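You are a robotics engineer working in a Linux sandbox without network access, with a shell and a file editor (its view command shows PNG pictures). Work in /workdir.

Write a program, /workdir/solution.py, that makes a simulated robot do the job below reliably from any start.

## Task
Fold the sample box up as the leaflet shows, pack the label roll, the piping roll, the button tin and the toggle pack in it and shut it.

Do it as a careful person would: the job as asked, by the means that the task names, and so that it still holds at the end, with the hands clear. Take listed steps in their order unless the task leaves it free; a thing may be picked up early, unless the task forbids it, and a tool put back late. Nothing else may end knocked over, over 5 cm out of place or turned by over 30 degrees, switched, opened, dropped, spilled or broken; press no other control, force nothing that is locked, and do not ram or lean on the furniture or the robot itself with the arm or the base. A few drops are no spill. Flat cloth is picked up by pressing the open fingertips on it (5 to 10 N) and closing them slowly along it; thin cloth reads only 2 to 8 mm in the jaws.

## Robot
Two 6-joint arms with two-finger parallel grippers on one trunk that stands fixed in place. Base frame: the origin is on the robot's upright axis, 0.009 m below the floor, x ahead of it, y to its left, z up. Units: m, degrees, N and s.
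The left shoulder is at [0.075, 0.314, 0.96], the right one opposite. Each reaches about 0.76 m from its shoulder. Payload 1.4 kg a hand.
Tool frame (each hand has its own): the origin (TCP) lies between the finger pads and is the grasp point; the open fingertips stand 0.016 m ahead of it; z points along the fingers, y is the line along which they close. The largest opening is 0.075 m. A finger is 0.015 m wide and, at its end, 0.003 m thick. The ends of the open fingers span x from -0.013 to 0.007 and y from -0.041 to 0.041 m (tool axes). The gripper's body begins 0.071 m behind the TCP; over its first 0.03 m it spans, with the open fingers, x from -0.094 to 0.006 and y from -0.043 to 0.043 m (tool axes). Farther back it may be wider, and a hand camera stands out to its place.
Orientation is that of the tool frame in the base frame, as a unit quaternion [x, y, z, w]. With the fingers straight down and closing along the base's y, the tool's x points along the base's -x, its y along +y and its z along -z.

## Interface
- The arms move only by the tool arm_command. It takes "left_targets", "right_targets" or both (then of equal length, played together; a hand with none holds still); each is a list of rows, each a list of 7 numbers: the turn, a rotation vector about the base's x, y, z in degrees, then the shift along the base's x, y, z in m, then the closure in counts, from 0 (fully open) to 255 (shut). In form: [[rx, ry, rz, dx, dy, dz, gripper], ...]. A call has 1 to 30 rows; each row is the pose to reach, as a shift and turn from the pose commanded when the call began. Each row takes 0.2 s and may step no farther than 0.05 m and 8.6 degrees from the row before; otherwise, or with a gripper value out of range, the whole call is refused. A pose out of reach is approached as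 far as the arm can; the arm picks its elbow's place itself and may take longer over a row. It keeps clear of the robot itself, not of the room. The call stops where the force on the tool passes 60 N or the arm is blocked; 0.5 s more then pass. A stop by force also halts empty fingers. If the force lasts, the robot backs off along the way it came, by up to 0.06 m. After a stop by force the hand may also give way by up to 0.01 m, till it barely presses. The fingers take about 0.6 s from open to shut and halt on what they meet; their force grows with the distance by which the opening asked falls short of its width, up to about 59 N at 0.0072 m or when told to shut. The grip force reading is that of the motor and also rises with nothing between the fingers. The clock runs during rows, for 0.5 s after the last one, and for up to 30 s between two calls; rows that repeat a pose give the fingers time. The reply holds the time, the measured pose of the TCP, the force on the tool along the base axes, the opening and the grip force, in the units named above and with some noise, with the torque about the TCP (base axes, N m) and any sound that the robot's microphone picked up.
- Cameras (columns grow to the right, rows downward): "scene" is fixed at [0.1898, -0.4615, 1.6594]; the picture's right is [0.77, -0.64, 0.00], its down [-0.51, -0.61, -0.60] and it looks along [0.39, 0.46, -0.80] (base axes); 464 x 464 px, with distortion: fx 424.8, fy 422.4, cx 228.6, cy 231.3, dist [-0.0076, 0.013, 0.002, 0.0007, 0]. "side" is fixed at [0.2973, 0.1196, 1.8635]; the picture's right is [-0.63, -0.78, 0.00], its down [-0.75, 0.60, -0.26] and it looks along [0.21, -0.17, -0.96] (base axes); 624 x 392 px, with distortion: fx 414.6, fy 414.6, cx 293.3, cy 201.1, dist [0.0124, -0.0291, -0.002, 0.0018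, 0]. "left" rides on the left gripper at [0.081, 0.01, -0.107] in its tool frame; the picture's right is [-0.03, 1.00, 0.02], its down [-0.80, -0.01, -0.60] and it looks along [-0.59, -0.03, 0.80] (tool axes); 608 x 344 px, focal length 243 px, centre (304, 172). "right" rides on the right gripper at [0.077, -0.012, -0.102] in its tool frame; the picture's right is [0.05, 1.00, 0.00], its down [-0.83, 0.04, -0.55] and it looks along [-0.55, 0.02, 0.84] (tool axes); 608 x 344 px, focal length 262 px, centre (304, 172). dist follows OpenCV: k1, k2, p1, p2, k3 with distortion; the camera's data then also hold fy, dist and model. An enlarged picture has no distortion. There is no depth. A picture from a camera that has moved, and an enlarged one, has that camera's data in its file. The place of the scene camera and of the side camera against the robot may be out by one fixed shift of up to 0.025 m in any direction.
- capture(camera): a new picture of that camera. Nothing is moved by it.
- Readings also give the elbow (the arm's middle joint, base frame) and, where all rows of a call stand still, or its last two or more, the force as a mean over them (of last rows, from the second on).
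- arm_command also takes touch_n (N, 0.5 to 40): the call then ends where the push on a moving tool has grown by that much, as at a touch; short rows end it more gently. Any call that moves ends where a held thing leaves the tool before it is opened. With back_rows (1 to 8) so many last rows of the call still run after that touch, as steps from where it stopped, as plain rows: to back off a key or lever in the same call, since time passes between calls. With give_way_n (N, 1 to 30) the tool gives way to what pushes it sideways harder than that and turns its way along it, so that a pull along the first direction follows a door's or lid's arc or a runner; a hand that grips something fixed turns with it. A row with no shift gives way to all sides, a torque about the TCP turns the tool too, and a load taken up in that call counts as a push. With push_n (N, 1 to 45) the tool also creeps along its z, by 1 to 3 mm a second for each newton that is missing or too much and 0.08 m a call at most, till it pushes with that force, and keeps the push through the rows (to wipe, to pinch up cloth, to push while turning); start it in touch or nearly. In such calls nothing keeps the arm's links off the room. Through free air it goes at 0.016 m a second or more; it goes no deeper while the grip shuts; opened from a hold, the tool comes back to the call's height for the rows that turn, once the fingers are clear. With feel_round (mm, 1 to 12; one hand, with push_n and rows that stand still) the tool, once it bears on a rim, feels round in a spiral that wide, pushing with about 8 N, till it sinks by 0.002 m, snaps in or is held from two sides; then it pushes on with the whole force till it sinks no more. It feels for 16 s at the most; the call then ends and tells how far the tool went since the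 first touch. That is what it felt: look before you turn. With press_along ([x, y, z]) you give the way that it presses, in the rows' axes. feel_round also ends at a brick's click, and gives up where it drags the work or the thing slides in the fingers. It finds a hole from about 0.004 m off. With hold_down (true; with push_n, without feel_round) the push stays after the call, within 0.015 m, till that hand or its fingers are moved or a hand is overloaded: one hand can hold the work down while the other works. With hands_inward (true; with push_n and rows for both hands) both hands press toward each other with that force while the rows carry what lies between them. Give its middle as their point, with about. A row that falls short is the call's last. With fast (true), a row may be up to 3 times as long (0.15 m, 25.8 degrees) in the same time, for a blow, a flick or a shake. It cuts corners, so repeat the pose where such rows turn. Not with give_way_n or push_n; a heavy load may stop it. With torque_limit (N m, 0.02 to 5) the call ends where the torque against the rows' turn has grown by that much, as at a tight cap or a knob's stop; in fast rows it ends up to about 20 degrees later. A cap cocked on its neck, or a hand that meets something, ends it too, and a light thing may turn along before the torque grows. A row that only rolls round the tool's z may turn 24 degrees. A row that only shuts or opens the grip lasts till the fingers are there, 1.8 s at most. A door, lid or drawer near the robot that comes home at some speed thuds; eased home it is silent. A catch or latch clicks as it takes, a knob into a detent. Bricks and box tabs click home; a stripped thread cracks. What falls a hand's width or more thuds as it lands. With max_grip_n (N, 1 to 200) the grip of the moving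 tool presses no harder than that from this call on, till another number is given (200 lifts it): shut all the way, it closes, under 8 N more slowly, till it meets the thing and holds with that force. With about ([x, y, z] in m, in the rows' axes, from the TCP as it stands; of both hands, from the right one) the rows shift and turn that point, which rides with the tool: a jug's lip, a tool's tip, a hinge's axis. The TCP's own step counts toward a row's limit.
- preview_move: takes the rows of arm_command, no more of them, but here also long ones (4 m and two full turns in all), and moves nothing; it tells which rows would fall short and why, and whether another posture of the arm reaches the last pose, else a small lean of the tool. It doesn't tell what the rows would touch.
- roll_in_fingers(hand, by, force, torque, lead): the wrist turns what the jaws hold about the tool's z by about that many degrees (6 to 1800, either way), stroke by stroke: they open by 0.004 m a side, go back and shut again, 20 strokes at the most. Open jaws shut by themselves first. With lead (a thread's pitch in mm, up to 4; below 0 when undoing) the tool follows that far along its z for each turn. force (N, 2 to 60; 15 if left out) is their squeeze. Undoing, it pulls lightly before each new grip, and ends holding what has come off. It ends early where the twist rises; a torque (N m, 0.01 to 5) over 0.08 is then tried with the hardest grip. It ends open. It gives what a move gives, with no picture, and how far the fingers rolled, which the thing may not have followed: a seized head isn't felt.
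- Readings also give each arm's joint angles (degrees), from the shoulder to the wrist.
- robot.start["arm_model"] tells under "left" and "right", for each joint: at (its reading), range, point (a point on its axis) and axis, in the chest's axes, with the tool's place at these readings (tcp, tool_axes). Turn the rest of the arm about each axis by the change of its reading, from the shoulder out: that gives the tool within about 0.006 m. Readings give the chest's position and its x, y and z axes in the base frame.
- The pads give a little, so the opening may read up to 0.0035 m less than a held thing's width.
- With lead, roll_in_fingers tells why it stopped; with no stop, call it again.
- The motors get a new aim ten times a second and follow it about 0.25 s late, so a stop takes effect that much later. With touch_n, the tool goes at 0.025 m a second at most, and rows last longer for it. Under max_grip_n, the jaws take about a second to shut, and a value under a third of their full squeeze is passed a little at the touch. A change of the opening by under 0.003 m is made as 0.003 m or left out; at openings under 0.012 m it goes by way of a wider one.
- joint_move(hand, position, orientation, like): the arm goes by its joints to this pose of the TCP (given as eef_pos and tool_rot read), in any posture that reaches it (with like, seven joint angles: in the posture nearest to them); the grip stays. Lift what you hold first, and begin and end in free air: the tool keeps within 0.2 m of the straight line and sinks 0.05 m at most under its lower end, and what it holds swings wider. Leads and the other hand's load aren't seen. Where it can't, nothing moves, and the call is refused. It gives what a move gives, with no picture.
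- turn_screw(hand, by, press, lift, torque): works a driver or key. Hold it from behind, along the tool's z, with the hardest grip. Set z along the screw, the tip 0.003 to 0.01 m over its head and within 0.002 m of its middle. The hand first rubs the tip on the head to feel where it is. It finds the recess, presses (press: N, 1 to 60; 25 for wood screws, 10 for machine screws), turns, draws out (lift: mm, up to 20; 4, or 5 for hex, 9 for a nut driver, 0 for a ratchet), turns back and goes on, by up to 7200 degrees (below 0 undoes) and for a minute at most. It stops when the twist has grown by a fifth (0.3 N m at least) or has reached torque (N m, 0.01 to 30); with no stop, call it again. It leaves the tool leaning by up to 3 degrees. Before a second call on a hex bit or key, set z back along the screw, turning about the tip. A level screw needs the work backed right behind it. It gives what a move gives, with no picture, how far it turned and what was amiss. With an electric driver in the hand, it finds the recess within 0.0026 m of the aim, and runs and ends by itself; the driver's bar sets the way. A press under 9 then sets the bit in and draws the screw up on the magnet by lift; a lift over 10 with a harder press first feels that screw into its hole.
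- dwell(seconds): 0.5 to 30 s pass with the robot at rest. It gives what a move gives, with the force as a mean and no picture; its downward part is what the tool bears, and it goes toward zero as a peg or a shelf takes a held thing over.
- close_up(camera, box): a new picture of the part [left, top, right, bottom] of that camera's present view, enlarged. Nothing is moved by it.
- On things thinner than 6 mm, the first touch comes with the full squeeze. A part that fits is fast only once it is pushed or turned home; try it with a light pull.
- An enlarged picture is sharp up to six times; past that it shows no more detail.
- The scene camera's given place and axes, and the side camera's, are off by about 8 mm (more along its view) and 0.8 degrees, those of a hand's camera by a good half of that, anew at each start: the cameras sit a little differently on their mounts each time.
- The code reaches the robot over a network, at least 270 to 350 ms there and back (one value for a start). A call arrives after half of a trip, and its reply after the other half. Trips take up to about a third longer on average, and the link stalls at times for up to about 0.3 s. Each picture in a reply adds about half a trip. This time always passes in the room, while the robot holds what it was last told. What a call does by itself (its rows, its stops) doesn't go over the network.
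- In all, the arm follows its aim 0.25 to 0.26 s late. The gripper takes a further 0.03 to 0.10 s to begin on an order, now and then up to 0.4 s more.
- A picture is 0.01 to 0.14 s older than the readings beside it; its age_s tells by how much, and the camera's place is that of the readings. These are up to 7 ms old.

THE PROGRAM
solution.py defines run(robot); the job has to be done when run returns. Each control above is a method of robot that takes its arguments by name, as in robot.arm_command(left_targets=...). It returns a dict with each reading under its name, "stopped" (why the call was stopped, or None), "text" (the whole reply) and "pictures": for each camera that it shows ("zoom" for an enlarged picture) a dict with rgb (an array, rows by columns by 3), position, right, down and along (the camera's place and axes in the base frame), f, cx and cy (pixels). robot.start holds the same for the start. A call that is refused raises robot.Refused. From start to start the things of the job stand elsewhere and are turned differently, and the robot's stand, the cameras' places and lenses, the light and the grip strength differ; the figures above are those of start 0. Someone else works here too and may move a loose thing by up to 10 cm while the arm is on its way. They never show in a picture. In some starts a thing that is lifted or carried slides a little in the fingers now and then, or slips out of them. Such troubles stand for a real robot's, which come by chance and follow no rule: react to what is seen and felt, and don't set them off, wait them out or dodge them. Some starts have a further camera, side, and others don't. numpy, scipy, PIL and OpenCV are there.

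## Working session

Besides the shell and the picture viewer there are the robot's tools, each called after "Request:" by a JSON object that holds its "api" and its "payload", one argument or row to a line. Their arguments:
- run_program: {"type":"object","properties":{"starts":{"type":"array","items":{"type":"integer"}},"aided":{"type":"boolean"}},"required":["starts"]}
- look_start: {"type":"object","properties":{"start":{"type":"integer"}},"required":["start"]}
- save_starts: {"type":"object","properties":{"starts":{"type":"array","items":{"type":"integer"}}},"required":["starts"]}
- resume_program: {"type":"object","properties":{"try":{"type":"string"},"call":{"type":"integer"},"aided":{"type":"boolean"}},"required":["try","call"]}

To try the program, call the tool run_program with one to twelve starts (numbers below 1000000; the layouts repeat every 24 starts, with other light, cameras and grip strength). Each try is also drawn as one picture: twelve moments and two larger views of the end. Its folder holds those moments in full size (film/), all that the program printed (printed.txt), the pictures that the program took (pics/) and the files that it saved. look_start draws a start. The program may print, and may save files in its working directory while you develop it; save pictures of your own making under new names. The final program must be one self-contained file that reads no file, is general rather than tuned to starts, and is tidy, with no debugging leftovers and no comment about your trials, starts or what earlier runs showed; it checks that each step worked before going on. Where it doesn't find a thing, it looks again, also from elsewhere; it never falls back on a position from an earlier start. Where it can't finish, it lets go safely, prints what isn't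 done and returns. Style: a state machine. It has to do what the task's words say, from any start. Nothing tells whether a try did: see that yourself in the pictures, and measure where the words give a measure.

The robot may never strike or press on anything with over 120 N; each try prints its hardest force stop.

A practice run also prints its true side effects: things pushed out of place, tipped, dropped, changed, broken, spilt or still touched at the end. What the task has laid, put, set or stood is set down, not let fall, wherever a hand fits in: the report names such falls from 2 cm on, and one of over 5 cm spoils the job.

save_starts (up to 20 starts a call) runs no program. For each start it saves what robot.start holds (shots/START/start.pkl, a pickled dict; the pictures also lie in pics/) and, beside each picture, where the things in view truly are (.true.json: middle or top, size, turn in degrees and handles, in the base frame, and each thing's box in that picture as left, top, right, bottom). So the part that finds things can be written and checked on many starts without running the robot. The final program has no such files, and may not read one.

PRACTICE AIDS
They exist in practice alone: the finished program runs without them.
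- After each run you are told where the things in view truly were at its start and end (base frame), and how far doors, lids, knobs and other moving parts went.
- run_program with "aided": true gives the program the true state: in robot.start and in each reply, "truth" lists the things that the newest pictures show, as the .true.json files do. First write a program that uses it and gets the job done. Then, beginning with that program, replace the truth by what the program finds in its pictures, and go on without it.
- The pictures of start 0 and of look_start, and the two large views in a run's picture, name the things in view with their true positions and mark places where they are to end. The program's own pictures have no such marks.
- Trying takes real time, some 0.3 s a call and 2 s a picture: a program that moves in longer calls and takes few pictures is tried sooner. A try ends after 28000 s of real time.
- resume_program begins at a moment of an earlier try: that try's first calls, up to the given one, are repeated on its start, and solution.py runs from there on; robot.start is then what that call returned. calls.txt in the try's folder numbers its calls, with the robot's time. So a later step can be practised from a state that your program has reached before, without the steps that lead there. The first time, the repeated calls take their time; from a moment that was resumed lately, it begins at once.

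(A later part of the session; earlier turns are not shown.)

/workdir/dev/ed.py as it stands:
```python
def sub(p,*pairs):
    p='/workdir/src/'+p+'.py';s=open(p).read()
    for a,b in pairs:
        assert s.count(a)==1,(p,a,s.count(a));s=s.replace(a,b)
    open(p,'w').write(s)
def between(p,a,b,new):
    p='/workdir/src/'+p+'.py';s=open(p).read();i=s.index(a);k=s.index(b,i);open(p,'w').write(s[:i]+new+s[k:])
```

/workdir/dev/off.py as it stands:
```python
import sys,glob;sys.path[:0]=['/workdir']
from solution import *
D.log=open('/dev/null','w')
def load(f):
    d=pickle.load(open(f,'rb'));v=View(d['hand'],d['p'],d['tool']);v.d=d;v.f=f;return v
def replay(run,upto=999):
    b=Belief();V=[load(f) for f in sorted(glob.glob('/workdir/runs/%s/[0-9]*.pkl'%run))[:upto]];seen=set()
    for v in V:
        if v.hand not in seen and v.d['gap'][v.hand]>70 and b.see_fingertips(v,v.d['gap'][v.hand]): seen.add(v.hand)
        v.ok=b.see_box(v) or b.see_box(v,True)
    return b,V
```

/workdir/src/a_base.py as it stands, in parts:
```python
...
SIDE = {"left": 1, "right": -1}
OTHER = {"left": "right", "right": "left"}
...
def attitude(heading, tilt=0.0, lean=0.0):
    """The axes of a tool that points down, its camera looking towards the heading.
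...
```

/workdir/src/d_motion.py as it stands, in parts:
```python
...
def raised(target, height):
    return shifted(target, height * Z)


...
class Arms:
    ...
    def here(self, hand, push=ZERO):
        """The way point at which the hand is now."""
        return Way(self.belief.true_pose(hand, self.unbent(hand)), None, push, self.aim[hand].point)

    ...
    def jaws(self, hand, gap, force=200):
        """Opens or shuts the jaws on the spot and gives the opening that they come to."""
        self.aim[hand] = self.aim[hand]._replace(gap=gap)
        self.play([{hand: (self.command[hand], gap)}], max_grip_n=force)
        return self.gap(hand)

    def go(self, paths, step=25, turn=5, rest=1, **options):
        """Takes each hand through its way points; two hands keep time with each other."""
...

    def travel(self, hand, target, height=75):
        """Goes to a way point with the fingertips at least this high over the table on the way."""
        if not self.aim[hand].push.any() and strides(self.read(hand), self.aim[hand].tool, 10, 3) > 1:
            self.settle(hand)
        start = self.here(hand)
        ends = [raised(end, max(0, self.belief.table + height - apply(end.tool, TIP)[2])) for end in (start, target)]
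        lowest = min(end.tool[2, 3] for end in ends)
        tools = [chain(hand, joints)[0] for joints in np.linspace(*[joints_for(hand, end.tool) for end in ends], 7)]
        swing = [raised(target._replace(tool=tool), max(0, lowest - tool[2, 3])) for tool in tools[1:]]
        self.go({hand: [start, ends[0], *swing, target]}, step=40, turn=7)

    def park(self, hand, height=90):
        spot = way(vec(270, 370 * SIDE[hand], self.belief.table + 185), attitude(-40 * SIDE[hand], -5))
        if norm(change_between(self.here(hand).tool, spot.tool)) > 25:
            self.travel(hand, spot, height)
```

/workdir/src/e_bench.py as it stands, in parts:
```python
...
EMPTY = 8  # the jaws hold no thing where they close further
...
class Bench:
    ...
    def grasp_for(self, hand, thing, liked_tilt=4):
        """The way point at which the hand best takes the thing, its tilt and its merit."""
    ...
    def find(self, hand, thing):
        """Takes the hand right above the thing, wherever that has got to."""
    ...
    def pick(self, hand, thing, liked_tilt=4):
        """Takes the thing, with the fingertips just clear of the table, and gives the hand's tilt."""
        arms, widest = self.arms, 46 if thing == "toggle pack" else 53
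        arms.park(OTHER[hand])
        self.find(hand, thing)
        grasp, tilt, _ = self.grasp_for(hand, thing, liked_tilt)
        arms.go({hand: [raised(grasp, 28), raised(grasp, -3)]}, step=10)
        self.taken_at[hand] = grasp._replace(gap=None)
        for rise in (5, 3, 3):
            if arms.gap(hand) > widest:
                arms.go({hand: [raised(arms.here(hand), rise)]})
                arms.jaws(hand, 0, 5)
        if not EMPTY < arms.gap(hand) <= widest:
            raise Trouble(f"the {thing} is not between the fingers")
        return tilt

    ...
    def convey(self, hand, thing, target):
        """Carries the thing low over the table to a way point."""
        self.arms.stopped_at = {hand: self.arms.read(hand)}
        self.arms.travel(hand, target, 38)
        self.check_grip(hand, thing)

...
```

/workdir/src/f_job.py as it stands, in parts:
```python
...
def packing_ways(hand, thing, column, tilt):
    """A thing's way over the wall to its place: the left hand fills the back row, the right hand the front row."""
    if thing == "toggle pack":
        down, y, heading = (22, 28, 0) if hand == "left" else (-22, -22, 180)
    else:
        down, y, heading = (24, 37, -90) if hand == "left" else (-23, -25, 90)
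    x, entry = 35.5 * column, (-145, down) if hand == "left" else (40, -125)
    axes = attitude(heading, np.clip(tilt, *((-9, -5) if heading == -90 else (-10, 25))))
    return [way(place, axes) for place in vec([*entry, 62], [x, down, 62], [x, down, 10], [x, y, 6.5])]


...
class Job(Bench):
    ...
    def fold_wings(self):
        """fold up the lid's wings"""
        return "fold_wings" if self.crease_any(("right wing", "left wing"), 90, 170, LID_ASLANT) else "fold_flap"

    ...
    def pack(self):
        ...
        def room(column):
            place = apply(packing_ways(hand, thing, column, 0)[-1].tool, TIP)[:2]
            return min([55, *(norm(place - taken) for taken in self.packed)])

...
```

Request:
{"api": "run_program", "payload": {
  "starts": [0,2,3,4,5,6],
  "aided": true
}}

```text
start 0: the program ran to its end; ended at 1910 s after 673 calls; force stops 2, the hardest at 60 N; side effects: trim box on the floor; trim buttons on the floor; picture: runs/095_start0/film.png
truly, at the start (base frame, m): sample box middle [0.462, 0.105, 0.75], turned -63.0 degrees; label roll middle [0.498, -0.111, 0.759]; sample box inside top [0.464, 0.106, 0.752], turned -63.0 degrees; piping roll middle [0.482, -0.208, 0.759]; button tin middle [0.45, 0.304, 0.759], turned 62.0 degrees; toggle pack middle [0.584, 0.346, 0.76], turned -33.0 degrees; sample box left side middle [0.413, 0.203, 0.75], turned to 0.0 degrees (shut 90.0, open 0.0); sample box left front ear middle [0.326, 0.159, 0.75], turned to -0.0 degrees (shut 90.0, open 0.0); sample box left back ear middle [0.497, 0.246, 0.75], turned to 0.0 degrees (shut 90.0, open 0.0)
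truly, at the end (base frame, m): sample box middle [0.297, -0.309, 0.01], turned 96.0 degrees; label roll middle [0.233, -0.308, 0.024]; sample box inside top [0.296, -0.309, 0.012], turned 96.0 degrees; piping roll middle [0.285, -0.322, 0.022]; button tin middle [0.21, -0.372, 0.049], turned -151.0 degrees; toggle pack middle [0.254, -0.359, 0.023], turned 101.0 degrees
truly, parts that move: sample box left side turns from 90 (shut) to 0 (open) degrees: 0 at the start, 0 to 137.6 on the way, 89.7 at the end; sample box left front ear turns from 90 (shut) to 0 (open) degrees: -0 at the start, -6.5 to 150 on the way, 89.6 at the end; sample box left back ear turns from 90 (shut) to 0 (open) degrees: 0 at the start, -6.5 to 152.4 on the way, 89.6 at the end; sample box front wall turns from 90 (shut) to 0 (open) degrees: -0 at the start, -0 to 90.9 on the way, 89.4 at the end; sample box left lid wing turns from 90 (shut) to 0 (open) degrees: 0 at the start, 0 to 169.7 on the way, 99.6 at the end; sample box wall top turns from 90 (shut) to 0 (open) degrees: -0 at the start, -0.1 to 98.6 on the way, 86.1 at the end; sample box inner wall turns from 90 (shut) to 0 (open) degrees: -0 at the start, -0 to 110.1 on the way, 93 at the end; sample box back wall turns from 90 (shut) to 0 (open) degrees: -0 at the start, -0.8 to 90.7 on the way, 89.8 at the end

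start 2: the program ran to its end; ended at 2469 s after 944 calls; force stops 1, the hardest at 60 N; side effects: none; picture: runs/095_start2/film.png
truly, at the start (base frame, m): sample box middle [0.395, -0.072, 0.741], turned -75.0 degrees; label roll middle [0.477, 0.178, 0.75]; sample box inside top [0.397, -0.071, 0.742], turned -75.0 degrees; piping roll middle [0.305, 0.258, 0.75]; button tin middle [0.242, -0.261, 0.749], turned 76.0 degrees; toggle pack middle [0.202, -0.356, 0.749], turned -4.0 degrees; sample box right front ear middle [0.33, -0.203, 0.741], turned to -0.0 degrees (shut 90.0, open 0.0); sample box right side middle [0.424, -0.178, 0.741], turned to 0.0 degrees (shut 90.0, open 0.0); sample box wall top middle [0.277, -0.103, 0.741], turned to -0.0 degrees (shut 90.0, open 0.0); sample box inner wall middle [0.252, -0.11, 0.741], turned to 0.0 degrees (shut 90.0, open 0.0); sample box front wall middle [0.303, -0.096, 0.741], turned to -0.0 degrees (shut 90.0, open 0.0); sample box left front ear middle [0.273, 0.01, 0.741], turned to -0.0 degrees (shut 90.0, open 0.0); sample box left side middle [0.367, 0.035, 0.741], turned to 0.0 degrees (shut 90.0, open 0.0); sample box right back ear middle [0.515, -0.153, 0.741], turned to 0.0 degrees (shut 90.0, open 0.0); sample box left back ear middle [0.459, 0.059, 0.741], turned to 0.0 degrees (shut 90.0, open 0.0); sample box back wall middle [0.487, -0.047, 0.741], turned to -0.0 degrees (shut 90.0, open 0.0)
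truly, at the end (base frame, m): sample box middle [0.389, -0.065, 0.741], turned -2.0 degrees; label roll middle [0.432, -0.052, 0.752]; sample box inside top [0.389, -0.064, 0.742], turned -2.0 degrees; piping roll middle [0.347, -0.054, 0.753]; button tin middle [0.43, -0.103, 0.752], turned 90.0 degrees; toggle pack middle [0.425, -0.104, 0.771], turned 179.0 degrees; sample box wall top middle [0.386, -0.134, 0.789], turned to 81.7 degrees (shut 90.0, open 0.0); sample box front wall middle [0.386, -0.137, 0.765], turned to 89.4 degrees (shut 90.0, open 0.0); sample box inner wall middle [0.387, -0.13, 0.766], turned to 97.3 degrees (shut 90.0, open 0.0); sample box left front ear middle [0.329, -0.132, 0.765], turned to 89.6 degrees (shut 90.0, open 0.0); sample box right front ear middle [0.444, -0.136, 0.765], turned to 89.6 degrees (shut 90.0, open 0.0); sample box lid flap middle [0.394, 0.091, 0.901], turned to -49.7 degrees (shut 90.0, open 0.0); sample box lid middle [0.393, 0.061, 0.826], turned to 53.9 degrees (shut 90.0, open 0.0); sample box left side middle [0.302, -0.063, 0.765], turned to 89.7 degrees (shut 90.0, open 0.0); sample box right side middle [0.476, -0.068, 0.765], turned to 88.9 degrees (shut 90.0, open 0.0); sample box left lid wing middle [0.313, 0.047, 0.833], turned to 99.7 degrees (shut 90.0, open 0.0)
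truly, parts that move: sample box right front ear turns from 90 (shut) to 0 (open) degrees: -0 at the start, -14.9 to 149.6 on the way, 89.6 at the end; sample box right side turns from 90 (shut) to 0 (open) degrees: 0 at the start, 0 to 141.6 on the way, 88.9 at the end; sample box wall top turns from 90 (shut) to 0 (open) degrees: -0 at the start, -0.1 to 98.1 on the way, 81.7 at the end; sample box inner wall turns from 90 (shut) to 0 (open) degrees: 0 at the start, 0 to 107.2 on the way, 97.3 at the end; sample box front wall turns from 90 (shut) to 0 (open) degrees: -0 at the start, -0 to 91.2 on the way, 89.4 at the end; sample box left front ear turns from 90 (shut) to 0 (open) degrees: -0 at the start, -4.5 to 150.3 on the way, 89.6 at the end; sample box left side turns from 90 (shut) to 0 (open) degrees: 0 at the start, 0 to 136.6 on the way, 89.7 at the end; sample box right back ear turns from 90 (shut) to 0 (open) degrees: 0 at the start, -14.9 to 153.7 on the way, 90.6 at the end

start 3: the program ran to its end; ended at 371 s after 137 calls; force stops 0; side effects: none; picture: runs/095_start3/film.png
truly, at the start (base frame, m): sample box middle [0.417, -0.001, 0.735], turned 137.0 degrees; label roll middle [0.392, 0.245, 0.743]; sample box inside top [0.416, -0.002, 0.737], turned 137.0 degrees; piping roll middle [0.238, 0.158, 0.743]; button tin middle [0.612, -0.267, 0.744], turned -94.0 degrees; toggle pack middle [0.538, -0.157, 0.744], turned 81.0 degrees; sample box left lid wing middle [0.36, -0.206, 0.735], turned to 0.0 degrees (shut 90.0, open 0.0); sample box left back ear middle [0.432, -0.145, 0.735], turned to 0.0 degrees (shut 90.0, open 0.0); sample box lid middle [0.29, -0.135, 0.735], turned to 0.0 degrees (shut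 90.0, open 0.0); sample box lid flap middle [0.231, -0.198, 0.735], turned to 0.0 degrees (shut 90.0, open 0.0); sample box back wall middle [0.352, -0.07, 0.735], turned to -0.0 degrees (shut 90.0, open 0.0); sample box right side middle [0.337, 0.075, 0.735], turned to 0.0 degrees (shut 90.0, open 0.0); sample box right front ear middle [0.404, 0.145, 0.735], turned to -0.0 degrees (shut 90.0, open 0.0); sample box left side middle [0.497, -0.077, 0.735], turned to 0.0 degrees (shut 90.0, open 0.0); sample box right back ear middle [0.272, 0.006, 0.735], turned to 0.0 degrees (shut 90.0, open 0.0); sample box right lid wing middle [0.215, -0.069, 0.735], turned to 0.0 degrees (shut 90.0, open 0.0)
truly, at the end (base frame, m): sample box middle [0.417, -0.001, 0.735], turned 137.0 degrees; label roll middle [0.386, 0.364, 0.742]; sample box inside top [0.416, -0.002, 0.737], turned 137.0 degrees; piping roll middle [0.271, 0.156, 0.743]; button tin middle [0.528, -0.294, 0.744], turned -97.0 degrees; toggle pack middle [0.43, -0.298, 0.744], turned 3.0 degrees; sample box lid flap middle [0.231, -0.198, 0.735], turned to 0.0 degrees (shut 90.0, open 0.0); sample box left lid wing middle [0.36, -0.206, 0.735], turned to 0.0 degrees (shut 90.0, open 0.0); sample box right front ear middle [0.404, 0.145, 0.735], turned to -0.0 degrees (shut 90.0, open 0.0); sample box lid middle [0.29, -0.135, 0.735], turned to 0.0 degrees (shut 90.0, open 0.0); sample box left back ear middle [0.432, -0.145, 0.735], turned to 0.0 degrees (shut 90.0, open 0.0); sample box right side middle [0.337, 0.075, 0.735], turned to 0.0 degrees (shut 90.0, open 0.0); sample box right lid wing middle [0.215, -0.069, 0.735], turned to 0.0 degrees (shut 90.0, open 0.0); sample box back wall middle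 [0.352, -0.07, 0.735], turned to -0.0 degrees (shut 90.0, open 0.0); sample box inner wall middle [0.519, 0.107, 0.735], turned to 0.0 degrees (shut 90.0, open 0.0); sample box wall top middle [0.501, 0.088, 0.735], turned to -0.0 degrees (shut 90.0, open 0.0)
truly, parts that move: sample box left lid wing turns from 90 (shut) to 0 (open) degrees: 0 at the start, 0 to 0 on the way, 0 at the end; sample box left back ear turns from 90 (shut) to 0 (open) degrees: 0 at the start, 0 to 0 on the way, 0 at the end; sample box lid turns from 90 (shut) to 0 (open) degrees: 0 at the start, 0 to 0 on the way, 0 at the end; sample box lid flap turns from 90 (shut) to 0 (open) degrees: 0 at the start, 0 to 0 on the way, 0 at the end; sample box back wall turns from 90 (shut) to 0 (open) degrees: -0 at the start, -0 to -0 on the way, -0 at the end; sample box right side turns from 90 (shut) to 0 (open) degrees: 0 at the start, 0 to 0 on the way, 0 at the end; sample box right front ear turns from 90 (shut) to 0 (open) degrees: -0 at the start, -0 to -0 on the way, -0 at the end; sample box left side turns from 90 (shut) to 0 (open) degrees: 0 at the start, 0 to 0 on the way, 0 at the end

start 4: the program ran to its end; ended at 1102 s after 353 calls; force stops 0; side effects: none; picture: runs/095_start4/film.png
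truly, at the start (base frame, m): sample box middle [0.449, 0.05, 0.732], turned -105.0 degrees; label roll middle [0.387, -0.375, 0.741]; sample box inside top [0.451, 0.049, 0.734], turned -105.0 degrees; piping roll middle [0.368, -0.205, 0.741]; button tin middle [0.266, 0.217, 0.741], turned 17.0 degrees; toggle pack middle [0.411, 0.26, 0.741], turned 160.0 degrees; sample box right side middle [0.421, -0.057, 0.732], turned to 0.0 degrees (shut 90.0, open 0.0); sample box right front ear middle [0.326, -0.031, 0.732], turned to -0.0 degrees (shut 90.0, open 0.0); sample box inner wall middle [0.305, 0.088, 0.732], turned to 0.0 degrees (shut 90.0, open 0.0); sample box left front ear middle [0.383, 0.181, 0.732], turned to -0.0 degrees (shut 90.0, open 0.0); sample box wall top middle [0.331, 0.081, 0.732], turned to -0.0 degrees (shut 90.0, open 0.0); sample box front wall middle [0.357, 0.074, 0.732], turned to -0.0 degrees (shut 90.0, open 0.0); sample box right back ear middle [0.512, -0.081, 0.732], turned to 0.0 degrees (shut 90.0, open 0.0); sample box left side middle [0.477, 0.156, 0.732], turned to 0.0 degrees (shut 90.0, open 0.0); sample box right lid wing middle [0.605, -0.095, 0.732], turned to 0.0 degrees (shut 90.0, open 0.0); sample box back wall middle [0.541, 0.025, 0.732], turned to -0.0 degrees (shut 90.0, open 0.0)
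truly, at the end (base frame, m): sample box middle [0.327, -0.065, 0.733], turned -56.0 degrees; label roll middle [0.387, -0.375, 0.741]; sample box inside top [0.328, -0.064, 0.734], turned -56.0 degrees; piping roll middle [0.446, -0.297, 0.741]; button tin middle [0.305, 0.388, 0.741], turned 120.0 degrees; toggle pack middle [0.406, 0.363, 0.741], turned -169.0 degrees; sample box right lid wing middle [0.539, -0.042, 0.733], turned to 0.3 degrees (shut 90.0, open 0.0); sample box right back ear middle [0.416, -0.077, 0.756], turned to 91.1 degrees (shut 90.0, open 0.0); sample box lid middle [0.48, 0.039, 0.733], turned to 0.0 degrees (shut 90.0, open 0.0); sample box lid flap middle [0.551, 0.087, 0.733], turned to 0.1 degrees (shut 90.0, open 0.0); sample box back wall middle [0.406, -0.012, 0.733], turned to -0.0 degrees (shut 90.0, open 0.0); sample box right side middle [0.375, -0.136, 0.756], turned to 90.3 degrees (shut 90.0, open 0.0); sample box left lid wing middle [0.437, 0.108, 0.75], turned to 90.3 degrees (shut 90.0, open 0.0); sample box left back ear middle [0.35, 0.024, 0.756], turned to 87.8 degrees (shut 90.0, open 0.0); sample box right front ear middle [0.302, -0.15, 0.756], turned to 89.6 degrees (shut 90.0, open 0.0); sample box wall top middle [0.27, -0.103, 0.78], turned to 85.1 degrees (shut 90.0, open 0.0)
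truly, parts that move: sample box right side turns from 90 (shut) to 0 (open) degrees: 0 at the start, 0 to 135.7 on the way, 90.3 at the end; sample box right front ear turns from 90 (shut) to 0 (open) degrees: -0 at the start, -2.5 to 148.5 on the way, 89.6 at the end; sample box inner wall turns from 90 (shut) to 0 (open) degrees: 0 at the start, 0 to 109.1 on the way, 94 at the end; sample box left front ear turns from 90 (shut) to 0 (open) degrees: -0 at the start, -12.4 to 148.1 on the way, 89.6 at the end; sample box wall top turns from 90 (shut) to 0 (open) degrees: -0 at the start, -0 to 97.5 on the way, 85.1 at the end; sample box front wall turns from 90 (shut) to 0 (open) degrees: -0 at the start, -0 to 91.4 on the way, 89.4 at the end; sample box right back ear turns from 90 (shut) to 0 (open) degrees: 0 at the start, -2.5 to 155.4 on the way, 91.1 at the end; sample box left side turns from 90 (shut) to 0 (open) degrees: 0 at the start, 0 to 140.4 on the way, 89.4 at the end

start 5: the program ran to its end; ended at 1514 s after 519 calls; force stops 0; side effects: piping roll was let fall 2 cm into its place; picture: runs/095_start5/film.png
truly, at the start (base frame, m): sample box middle [0.415, -0.014, 0.74], turned -107.0 degrees; label roll middle [0.584, 0.181, 0.749]; sample box inside top [0.417, -0.014, 0.742], turned -107.0 degrees; piping roll middle [0.396, -0.407, 0.748]; button tin middle [0.453, 0.201, 0.749], turned -133.0 degrees; toggle pack middle [0.341, -0.236, 0.749], turned -10.0 degrees; sample box right front ear middle [0.29, -0.091, 0.74], turned to -0.0 degrees (shut 90.0, open 0.0); sample box right side middle [0.383, -0.119, 0.74], turned to 0.0 degrees (shut 90.0, open 0.0); sample box right back ear middle [0.474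, -0.146, 0.74], turned to 0.0 degrees (shut 90.0, open 0.0); sample box front wall middle [0.324, 0.013, 0.74], turned to -0.0 degrees (shut 90.0, open 0.0); sample box wall top middle [0.298, 0.021, 0.74], turned to -0.0 degrees (shut 90.0, open 0.0); sample box inner wall middle [0.273, 0.029, 0.74], turned to 0.0 degrees (shut 90.0, open 0.0); sample box back wall middle [0.506, -0.041, 0.74], turned to -0.0 degrees (shut 90.0, open 0.0); sample box right lid wing middle [0.567, -0.163, 0.74], turned to 0.0 degrees (shut 90.0, open 0.0); sample box left front ear middle [0.353, 0.119, 0.74], turned to -0.0 degrees (shut 90.0, open 0.0); sample box left side middle [0.447, 0.092, 0.74], turned to 0.0 degrees (shut 90.0, open 0.0)
truly, at the end (base frame, m): sample box middle [0.417, 0.003, 0.74], turned -50.0 degrees; label roll middle [0.456, -0.006, 0.752]; sample box inside top [0.419, 0.004, 0.742], turned -50.0 degrees; piping roll middle [0.352, -0.397, 0.748]; button tin middle [0.422, 0.052, 0.752], turned 155.0 degrees; toggle pack middle [0.338, -0.301, 0.749], turned -1.0 degrees; sample box right front ear middle [0.401, -0.084, 0.764], turned to 89.6 degrees (shut 90.0, open 0.0); sample box front wall middle [0.362, -0.042, 0.764], turned to 89.4 degrees (shut 90.0, open 0.0); sample box wall top middle [0.364, -0.04, 0.788], turned to 86.3 degrees (shut 90.0, open 0.0); sample box inner wall middle [0.367, -0.038, 0.765], turned to 92.8 degrees (shut 90.0, open 0.0); sample box right side middle [0.472, -0.063, 0.764], turned to 89.8 degrees (shut 90.0, open 0.0); sample box left lid wing middle [0.476, 0.154, 0.835], turned to 99.1 degrees (shut 90.0, open 0.0); sample box left front ear middle [0.328, 0.004, 0.764], turned to 89.6 degrees (shut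 90.0, open 0.0); sample box left side middle [0.362, 0.07, 0.764], turned to 89.7 degrees (shut 90.0, open 0.0); sample box left back ear middle [0.432, 0.093, 0.764], turned to 90.3 degrees (shut 90.0, open 0.0); sample box right back ear middle [0.508, 0.0, 0.764], turned to 90.1 degrees (shut 90.0, open 0.0)
truly, parts that move: sample box right front ear turns from 90 (shut) to 0 (open) degrees: -0 at the start, -18.4 to 149.9 on the way, 89.6 at the end; sample box right side turns from 90 (shut) to 0 (open) degrees: 0 at the start, 0 to 142.7 on the way, 89.8 at the end; sample box right back ear turns from 90 (shut) to 0 (open) degrees: 0 at the start, -18.3 to 153.8 on the way, 90.1 at the end; sample box front wall turns from 90 (shut) to 0 (open) degrees: -0 at the start, -0 to 91.2 on the way, 89.4 at the end; sample box wall top turns from 90 (shut) to 0 (open) degrees: -0 at the start, -0 to 97.4 on the way, 86.3 at the end; sample box inner wall turns from 90 (shut) to 0 (open) degrees: 0 at the start, 0 to 106 on the way, 92.8 at the end; sample box back wall turns from 90 (shut) to 0 (open) degrees: -0 at the start, -0.9 to 90.6 on the way, 43 at the end; sample box right lid wing turns from 90 (shut) to 0 (open) degrees: 0 at the start, 0 to 158.6 on the way, 93.6 at the end

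start 6: the program ran to its end; ended at 3674 s after 1528 calls; force stops 0; side effects: none; picture: runs/095_start6/film.png
truly, at the start (base frame, m): sample box middle [0.48, -0.082, 0.746], turned -54.0 degrees; label roll middle [0.549, -0.304, 0.754]; sample box inside top [0.481, -0.081, 0.747], turned -54.0 degrees; piping roll middle [0.63, 0.17, 0.753]; button tin middle [0.373, 0.173, 0.753], turned 82.0 degrees; toggle pack middle [0.402, -0.308, 0.754], turned -110.0 degrees; sample box inner wall middle [0.36, -0.17, 0.746], turned to 0.0 degrees (shut 90.0, open 0.0); sample box wall top middle [0.381, -0.155, 0.746], turned to -0.0 degrees (shut 90.0, open 0.0); sample box front wall middle [0.403, -0.139, 0.746], turned to -0.0 degrees (shut 90.0, open 0.0); sample box right front ear middle [0.466, -0.229, 0.746], turned to -0.0 degrees (shut 90.0, open 0.0); sample box left front ear middle [0.336, -0.051, 0.746], turned to -0.0 degrees (shut 90.0, open 0.0); sample box right side middle [0.545, -0.171, 0.746], turned to 0.0 degrees (shut 90.0, open 0.0); sample box left side middle [0.415, 0.006, 0.746], turned to 0.0 degrees (shut 90.0, open 0.0); sample box back wall middle [0.557, -0.026, 0.746], turned to -0.0 degrees (shut 90.0, open 0.0); sample box right back ear middle [0.621, -0.115, 0.746], turned to 0.0 degrees (shut 90.0, open 0.0); sample box left back ear middle [0.492, 0.062, 0.746], turned to 0.0 degrees (shut 90.0, open 0.0)
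truly, at the end (base frame, m): sample box middle [0.372, -0.192, 0.746], turned -3.0 degrees; label roll middle [0.336, -0.213, 0.757]; sample box inside top [0.372, -0.19, 0.747], turned -3.0 degrees; piping roll middle [0.406, -0.167, 0.756]; button tin middle [0.347, -0.166, 0.756], turned 2.0 degrees; toggle pack middle [0.411, -0.237, 0.757], turned -2.0 degrees; sample box wall top middle [0.369, -0.26, 0.793], turned to 89.6 degrees (shut 90.0, open 0.0); sample box left front ear middle [0.312, -0.258, 0.769], turned to 89.6 degrees (shut 90.0, open 0.0); sample box front wall middle [0.369, -0.264, 0.769], turned to 89.4 degrees (shut 90.0, open 0.0); sample box inner wall middle [0.369, -0.257, 0.77], turned to 89.5 degrees (shut 90.0, open 0.0); sample box right front ear middle [0.426, -0.263, 0.769], turned to 89.6 degrees (shut 90.0, open 0.0); sample box left side middle [0.286, -0.188, 0.769], turned to 89.8 degrees (shut 90.0, open 0.0); sample box lid flap middle [0.375, -0.121, 0.928], turned to -32.6 degrees (shut 90.0, open 0.0); sample box left lid wing middle [0.293, -0.123, 0.844], turned to 89.5 degrees (shut 90.0, open 0.0); sample box lid middle [0.376, -0.109, 0.846], turned to 55.5 degrees (shut 90.0, open 0.0); sample box right side middle [0.459, -0.196, 0.769], turned to 89.5 degrees (shut 90.0, open 0.0)
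truly, parts that move: sample box inner wall turns from 90 (shut) to 0 (open) degrees: 0 at the start, -0.1 to 109.5 on the way, 89.5 at the end; sample box wall top turns from 90 (shut) to 0 (open) degrees: -0 at the start, -0.1 to 97.9 on the way, 89.6 at the end; sample box front wall turns from 90 (shut) to 0 (open) degrees: -0 at the start, -0 to 91.4 on the way, 89.4 at the end; sample box right front ear turns from 90 (shut) to 0 (open) degrees: -0 at the start, -0.6 to 147.7 on the way, 89.6 at the end; sample box left front ear turns from 90 (shut) to 0 (open) degrees: -0 at the start, -13.3 to 148 on the way, 89.6 at the end; sample box right side turns from 90 (shut) to 0 (open) degrees: 0 at the start, 0 to 134.5 on the way, 89.5 at the end; sample box left side turns from 90 (shut) to 0 (open) degrees: 0 at the start, 0 to 140.8 on the way, 89.8 at the end; sample box back wall turns from 90 (shut) to 0 (open) degrees: -0 at the start, -0.9 to 90.7 on the way, 50.3 at the end
```

```bash
cd /workdir && ./sm 095
```

```text
095_start0 |survey@0 miss24 |clear_table@26 |sides@68 r:rs16 -0 r:rs24 14 29 46 l:ls8 -0 stop122 7 26 40 stop146 miss152 l:ls16 66 r:rs16 77 |ears@177 miss183 miss183 stop186 stop193 stop225 |front@246 stop290 |wings@308 l:lw24 -1 26 41 stop337 72 r:rw24 0 26 33 stop389 miss395 miss395 63 |flap@412 l:f8 0 25 43 |raise_back@444 miss486 |pack@487 miss505 miss505 miss505 miss521 miss521 miss521 miss538 miss538 miss545 miss545 miss554 miss554 miss554 |shut@562 miss605 miss642 miss642 stop645 miss646 miss646 miss646 !(box is not where it was) miss653 miss653 miss656 miss656 !(box is not to be seen) miss661 miss661 miss664 miss664 !(box is not to be seen) miss669 miss669 miss672 miss672 !(box is not to be seen) t1890
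095_start2 |survey@0 |clear_table@26 |sides@68 r:rs8 -1 20 37 55 r:ls8 0 stop105 1 4 21 37 50 |ears@146 |front@215 stop260 stop266 |wings@289 l:lw24 0 23 45 r:rw24 0 25 39 |flap@353 l:f16 0 11 32 miss377 l:f8 39 miss386 39 miss395 50 |raise_back@404 |pack@465 |shut@540 miss553 miss620 miss620 miss657 miss694 miss731 miss768 miss805 miss805 miss805 !(box is not where it was) miss821 miss854 miss854 miss891 miss891 miss906 miss906 miss906 !(box is not where it was) miss925 miss925 miss925 !(box is not where it was) miss944 miss944 miss944 !(box is not where it was) t2423
095_start3 |survey@0 |clear_table@26 stop64 !(piping roll slipped out of fingers) stop87 !(piping roll slipped out of fingers) stop110 !(piping roll slipped out of fingers) stop133 !(piping roll slipped out of fingers) t318
095_start4 |survey@0 |clear_table@26 |sides@60 l:ls8 0 18 35 55 l:rs24 -0 l:ls8 78 l:rs24 -0 l:rs16 -0 9 24 42 |ears@145 |front@212 stop260 |wings@275 l:lw24 0 10 33 r:rw24 0 2 2 3 3     if D.idle>=CFG.get('idle',4): raise KeyError('no progress') KeyError: 'no progress' t1076
095_start5 |survey@0 |clear_table@26 |sides@58 l:ls24 -0 l:ls16 17 34 55 r:rs16 -0 19 36 57 |ears@127 |front@186 |wings@245 l:lw24 0 8 15 37 r:rw24 -0 24 37 |flap@316 l:f16 -0 2 22 44 |raise_back@347 |pack@398 stop453 !(piping roll slipped out of fingers) stop475 !(piping roll slipped out of fingers) !(piping roll slipped out of fingers) stop516 !(piping roll slipped out of fingers) t1467
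095_start6 |survey@0 |clear_table@26 |sides@58 r:ls8 0 0 18 r:ls16 18 35 57 r:rs24 -0 r:ls8 79 r:rs16 11 15 4 18 22 r:rs8 37 59 |ears@172 miss220 stop223 miss242 miss242 |front@266 stop312 stop317 stop321 stop322 |wings@334 l:lw24 1 11 34 r:rw24 1 25 36 |flap@398 l:f16 0 miss408 l:f8 22 39 |raise_back@422 miss450 |pack@473 miss524 miss524 miss524 miss546 miss546 miss546 |shut@554 miss634 miss634 miss634 !(box is not where it was) miss644 miss653 miss653 miss685 miss686 miss722 miss722 miss796 miss833 miss870 miss907 miss944 miss981 miss1018 miss1055 miss1092 miss1129 miss1141 miss1174 miss1285 miss1322 miss1359 miss1396 miss1507 miss1507 miss1511 miss1511 miss1513 miss1513 miss1515 miss1515 !(right hand does not get to box) miss1522 miss1522 miss1525 |None@1526 t3672
```

```bash
cd /workdir
W=130 ./rg 095 6 560 598 | sed 's/ g0\/4[0-9]//g'; W=130 ./rg 095 0 568 606 | sed 's/ g0\/4[0-9]//g' | grep '|'
```

```text
560 release:1 r[87 -40 29] g40/0 F[0 0 -1]
562 SEE r q0.92 m[-2 -1 0] e[-10 2 -1 0]0 iw+3 lfe-5
562 BRING False [392. -49. -0.] r[40,34,34,35] l[25,42,39] all 26 crowd 0
562 BRING True [392. -49. -0.] r[40,34,34,35] l[25,42,39] all 26 crowd 0
564 SEE r q0.96 m[0 -1 0] e[-10 2 -1 0]0 iw+3 lfe-5
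567 SEE l q0.94 m[0 1 0] e[-10 2 -1 0]0 iw+3 f+3 lfe-5
569 push_lid:9 l[1 155 81] F[0 1 0]
570 push_lid:9 l[1 132 90] | bw=54
571 push_lid:9 l[0 113 93] | bw=63
572 push_lid:9 l[1 91 92] F[0 -1 0] | bw=75 box[403 -53 746 -1 0]
573 push_lid:9 l[0 74 89] F[0 -1 0] | bw=86 l=7
574 push_lid:9 l[1 63 79] F[0 -1 -1] | bw=91 l=12
575 push_lid:9 l[1 63 79] F[0 -2 -1]
576 push_lid:9 l[1 58 78] F[0 -3 -1] | l=17 box[404 -57 746 -1 0]
577 push_lid:9 l[1 56 77] F[0 -3 -2] | l=20
578 push_lid:9 l[1 49 74] F[0 -4 -3] | l=34 rbe=92
579 push_lid:9 l[1 44 71] F[0 -5 -3] | l=45
580 push_lid:9 l[1 41 68] F[0 -5 -3] | l=53
581 shut:14 r[0 -97 98] | l=45 box[401 -71 746 0 0]
582 shut:15 l[0 35 71] F[0 -3 -3]
585 shut:15 l[0 38 66] F[1 -1 -4] r[1 -60 86] F[0 1 0]
588 shut:15 l[0 38 64] F[1 -1 -5] r[-1 -61 71] | l=47
589 shut:15 l[0 37 62] F[1 -1 -6] r[0 -60 65] | l=53
590 shut:15 l[0 36 61] F[2 -2 -7] r[-1 -61 60] | l=55
591 shut:17 r[2 -50 96] | f=111 l=41 box[403 -74 746 0 0]
592 shut:19 r[-8 -64 30] F[0 0 -10] | bw=84 f=98 l=67 rbe=90
594 shut:21 | f=80 l=56
595 shut:22 r[-1 -141 87] | bw=47 f=70 l=36
597 SEE l q1.00 m[-3 16 0] e[-16 9 -1 -3]0 iw+3 bw+4 l-3 lfe-5
598 SEE r q0.95 m[-11 6 0] e[-12 3 -1 0]0 iw+3 lfe-5
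598 BRING True [391. -71. -0.] r[40,33,33,35] l[37,42,39] all 34 crowd 0

578 push_lid:9 l[1 116 75] F[0 0 0] | bw=52 box[387 -55 750 -2 0]
579 push_lid:9 l[1 102 80] | bw=61
580 push_lid:9 l[0 88 83] | bw=70 l=19
581 push_lid:9 l[-1 75 81] F[0 0 0] | bw=79 l=20
582 push_lid:9 l[0 60 81] F[0 -1 0] | bw=90
584 push_lid:9 l[1 57 79] F[0 -1 -1] | l=25 rbe=90
585 push_lid:9 l[1 53 77] F[0 -2 -1] | l=32 box[387 -57 750 -2 0]
586 push_lid:9 l[1 49 74] F[0 -2 -2] | l=39
587 push_lid:9 l[1 46 72] F[0 -3 -2] | l=46
588 push_lid:9 l[1 42 68] F[0 -3 -3] | l=57
589 shut:14 r[2 -97 99] | l=53 box[386 -65 750 -3 0]
590 shut:15 l[2 38 71] F[0 -2 -3] | f=78 l=48
591 shut:15 l[1 37 70] F[0 -2 -3] r[0 -66 95] F[0 2 0] | f=73 l=51
592 shut:15 l[2 37 70] F[0 -2 -4] r[0 -62 90] F[0 2 0] | f=79
593 shut:15 l[2 36 69] F[0 -2 -5] r[0 -62 85] F[0 2 0] | f=77 l=53
594 shut:15 l[2 36 69] F[1 -2 -6] r[0 -60 83] F[0 2 0] | f=81
595 shut:15 l[2 36 69] F[1 -2 -7] r[0 -58 78] F[0 2 0] | f=85
596 shut:15 l[2 35 68] F[1 -2 -8] r[0 -60 71] F[0 2 0] | f=88 l=56
597 shut:15 l[2 34 66] F[1 -2 -8] r[1 -62 64] F[0 2 0] | l=59
598 shut:15 l[2 33 66] F[1 -2 -8] r[0 -61 61] F[0 2 0] | f=90 l=60
599 shut:17 r[1 -61 86] | l=48 box[388 -68 750 -3 0]
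600 shut:19 r[2 -63 35] F[0 0 -10] | bw=85 f=103 l=74
602 shut:21 | bw=50 l=42 box[383 -101 750 -3 0]
603 shut:22 r[-2 -142 87] | f=65
```

```bash
cd /workdir && for s in 0 2 3 4 5 6; do echo -n "$s: "; grep -E 'SIGHT|pick:1[01]|pick:6|convey' runs/095_start$s/log.txt | awk '/SIGHT/{n=$3} /pick:6/{match($0,/ -?[0-9]+\]/);printf "; %s z%d", substr(n,1,3), substr($0,RSTART,RLENGTH-1)} /pick:11/{match($0,/ -?[0-9]+\] g[0-9]+\/[0-9]+/);printf ">%s", substr($0,RSTART+1,RLENGTH-1)} /convey/{match($0,/g[0-9]+\/[0-9]+/);printf " %s", substr($0,RSTART+1,RLENGTH-1)}' | tr -d ']'; echo; done;  grep -E 'SIGHT|put:4|^== pack' runs/095_start2/log.txt | tail -11 | cut -c1-90; python3 dev/ov.py 095_start0 505 538 095_start2:$(grep 'SIGHT button' runs/095_start2/log.txt | tail -1 | cut -d' ' -f1) 095_start5:$(grep 'SIGHT piping' runs/095_start5/log.txt | tail -1 | cut -d' ' -f1) > /dev/null
```

```text
0: ; pip z1>6 g23/4 23/3; lab z1>7 g20/4 20/4; tog z0>8 g40/7 40/7; but z0>6 g46/5 46/5; but z0>8 g46/5 46/5 46/4 46/5; tog z0>8 g40/7 40/7 40/7 40/7; lab z1>7 g21/4 21/3 21/3 21/3; pip z0>6 g24/3 21/6 21/6 21/5
2: ; tog z4>10 g39/4 39/4; but z1>8 g52/6 52/6; pip z0>6 g23/3 20/5; lab z0>10 g20/4 20/3; lab z0>9 g21/4 21/4 21/3 21/4; pip z0>5 g22/3 22/3 22/4 22/3; but z1>7 g52/5 52/6 52/6 52/6; tog z0>6 g38/5 38/5 38/5 38/5
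3: ; but z1>5 g52/5 52/5; tog z0>5 g44/4 44/3; lab z1>9 g18/4 18/4; pip z0>9 g21/4 0/22   0/23 0/23; pip z0>7 g23/3 3/0   0/39 0/39; pip z2>9 g23/2 0/1   0/0 0/0; pip z2>10 g21/3 0/9   0/9 0/9
4: ; pip z1>9 g18/5 17/5; tog z0>8 g42/3 42/3; but z0>7 g52/6 52/7
5: ; tog z0>6 g40/7 40/6; but z1>7 g51/7 51/7; lab z0>8 g20/4 20/4; lab z1>10 g28/5 28/5 28/5 28/4; but z0>11 g50/6 50/6 50/6 50/5; pip z1>8 g22/3 0/22   0/22; pip z0>8 g22/4 0/0   0/0; pip z3>13 g18/2 0/43; pip z1>9 g23/4 0/43   0/43
6: ; lab z2>11 g20/3 17/5; but z1>7 g46/3 46/3; pip z5>11 g20/4 20/3; pip z2>6 g32/3 29/4 29/4 29/5; but z0>7 g45/8 45/8 45/8 45/8; lab z0>6 g21/4 21/4 21/3 21/3; tog z0>5 g37/5 37/6 37/6 37/6
501 put:4 l[-36  33   6] g22/4 F[ 0  0 -2] | 
504 SIGHT piping roll 0.62 [397.   50.1] [-13.    9.1]
== pack 507 t1521
510 SIGHT button tin 0.80 [ 292.1 -446.4] [-2.9  6.6]
518 put:4 r[ 36 -24  12] g52/6 F[ 0  0 -2] | 
521 SIGHT button tin 0.67 [401.9 -37.3] [-8.1  9.7]
== pack 524 t1560
526 SIGHT toggle pack 0.73 [ 299.  -347.2] [-4.   5.8]
534 put:4 r[ 35 -23  27] g39/7 F[ 0  0 -2] | 
537 SIGHT toggle pack 0.29 [445.8  -6.1] [36.8 37.9]
== pack 540 t1609
```

View /workdir/v/a.png

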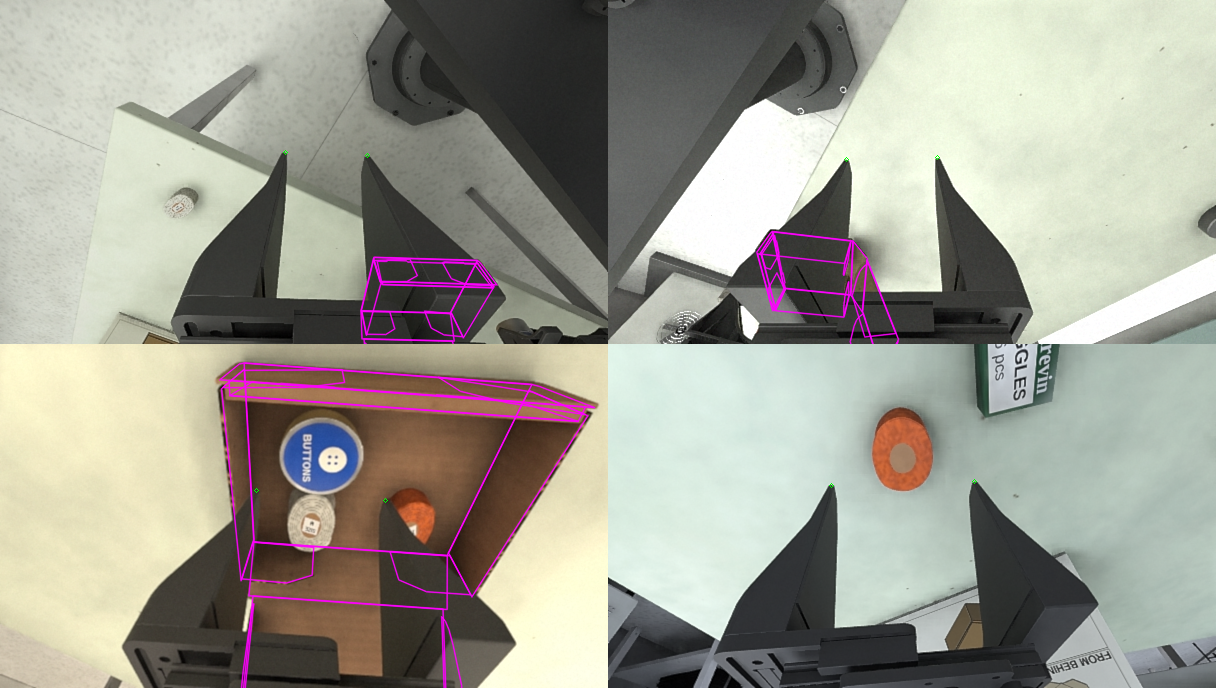

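```bash
cd /workdir && grep -E '^(44[6-9]|45[0-6]|47[0-5]) ' runs/095_start5/log.txt | cut -c1-130;  grep -E '^(5[89]|6[0-4]) ' runs/095_start3/log.txt | cut -c1-130; grep -E '^(45[0-3]) ' runs/095_start5/calls.txt
```

```text
446 pack_thing:14 l[-302  100   75] g62/0 | 
447 pick:3 | 
448 find:4 r[ 300 -281   52] g75/0 | 
449 SIGHT piping roll 0.91 [ 392. -404.] [-4.  3.]
450 pick:6 r[ 303 -278    1] g75/0 | 
451 pick:10 r[ 303 -278    4] g75/0 | 
452 pick:11 r[ 305 -277    8] g22/3 | 
453 convey:3 r[ 218 -271   42] g0/22 |  row 6 (right hand): left the tool; the commanded pose is now the measu
454 convey:3 | 
455 convey:3 | 
456 convey:3 r[ 157 -287   44] g0/22 | 
470 find:4 r[ 286 -267   54] g75/0 | 
471 SIGHT piping roll 0.82 [ 392.6 -390.6] [-5.4  2.4]
472 pick:6 r[ 290 -270    0] g75/0 | 
473 pick:10 r[ 289 -270    5] g75/0 | 
474 pick:11 r[ 290 -270    8] g22/4 | 
475 convey:3 r[ 210 -272   43] g0/0 |  row 6 (right hand): left the tool; the commanded pose is now the measu
58 SIGHT label roll 0.70 [383.3 360. ] [-2.7 -4. ]
59 find:4 l[243   9  53] g75/0 | 
60 SIGHT piping roll 0.86 [233. 157.] [-5. -1.]
61 pick:6 l[242   8   0] g75/0 | 
62 pick:10 l[241   8   8] g75/0 | 
63 pick:11 l[242   8   9] g21/4 | 
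64 convey:3 l[244 -23  37] g0/22 |  row 5 (left hand): left the tool; the commanded pose is now the measur
450 1360.7 s arm_command
451 1362.0 s arm_command
452 1366.6 s arm_command
453 1368.9 s arm_command
```

```bash
cd /workdir && python3 - <<'E'
import sys;sys.path[:0]=['dev']
from ed import *
sub('d_motion',('attitude(-40 * SIDE[hand], -5)','attitude(-12 * SIDE[hand], -3)'),('def travel(self, hand, target, height=75):','def travel(self, hand, target, height=75, step=40):'),('*swing, target]}, step=40, turn=7)','*swing, target]}, step=step, turn=7)'))
between('e_bench','        arms, widest = self.arms','        if not EMPTY <','''        arms, (widest, force) = self.arms, (47, 5) if thing == "toggle pack" else (56, 7)
        arms.park(OTHER[hand])
        self.find(hand, thing)
        grasp, tilt, _ = self.grasp_for(hand, thing, liked_tilt)
        arms.go({hand: [raised(grasp, 28), raised(grasp, -1)]}, step=10)
        self.taken_at[hand] = grasp._replace(gap=None)
        arms.jaws(hand, 0, force)
        for _ in range(3):
            arms.go({hand: [raised(arms.here(hand), 2)]})
            if arms.jaws(hand, 0, force) <= widest:
                break
''')
sub('e_bench',('self.arms.travel(hand, target, 38)','self.arms.travel(hand, target, 36, 20)'))
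sub('f_job',('[x, y, 6.5]','[x, y, 5.5]'),('return min([55, *(norm','return min([40, *(norm'),('("right wing", "left wing"), 90,','("right wing", "left wing"), 92,'))
E
W=130 ./rg 095 4 278 336 | grep -E 'STROKE|crease:(14|19|20)|BRING'| head -34
```

```text
284 BRING False [350. 106. -84.] l[17,12,37,17] all 13 crowd 0
284 STROKE left left wing -1 24 0
288 crease:14 l[-54 192 3] g75/0 F[0 0 -4]
289 crease:19 l[-55 190 2] g62/13 F[4 0 -36]
290 crease:20 l[-59 194 6] g46/0 F[6 0 -36] | lw=8
293 STROKE left left wing -1 24 10
295 crease:14 l[-49 190 3] g74/0 F[0 0 -4]
296 crease:19 l[-49 186 1] g70/8 F[4 0 -27]
297 crease:20 l[-51 190 4] g53/0 F[4 0 -27] | lw=60
300 STROKE left left wing -1 24 33
302 crease:14 l[-47 191 3] g75/0 F[0 0 -4]
303 crease:19 l[-46 188 0] g66/1 F[4 0 -27] | lw=34
304 crease:20 l[-47 193 6] g12/19 F[4 0 -27] | lw=153
316 BRING False [318. -68. -57.] r[18,15,14,14] all 14 crowd 0
316 STROKE right right wing 1 24 0
320 crease:14 r[55 191 3] g75/0 F[0 0 -4]
321 crease:19 r[55 192 4] g61/12 F[-4 0 -36]
322 crease:20 r[54 190 0] g42/0 F[-6 0 -36]
325 STROKE right right wing 1 24 2
327 crease:14 r[55 192 3] g75/0 F[0 0 -4]
328 crease:19 r[58 193 4] g61/12 F[-4 0 -36]
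329 crease:20 r[57 192 0] g42/0 F[-6 0 -36]
332 STROKE right right wing 1 24 2
334 crease:14 r[56 190 3] g75/0 F[0 0 -4]
335 crease:19 r[57 191 4] g61/14 F[-4 0 -36]
336 crease:20 r[58 190 1] g42/0 F[-6 0 -36]
```

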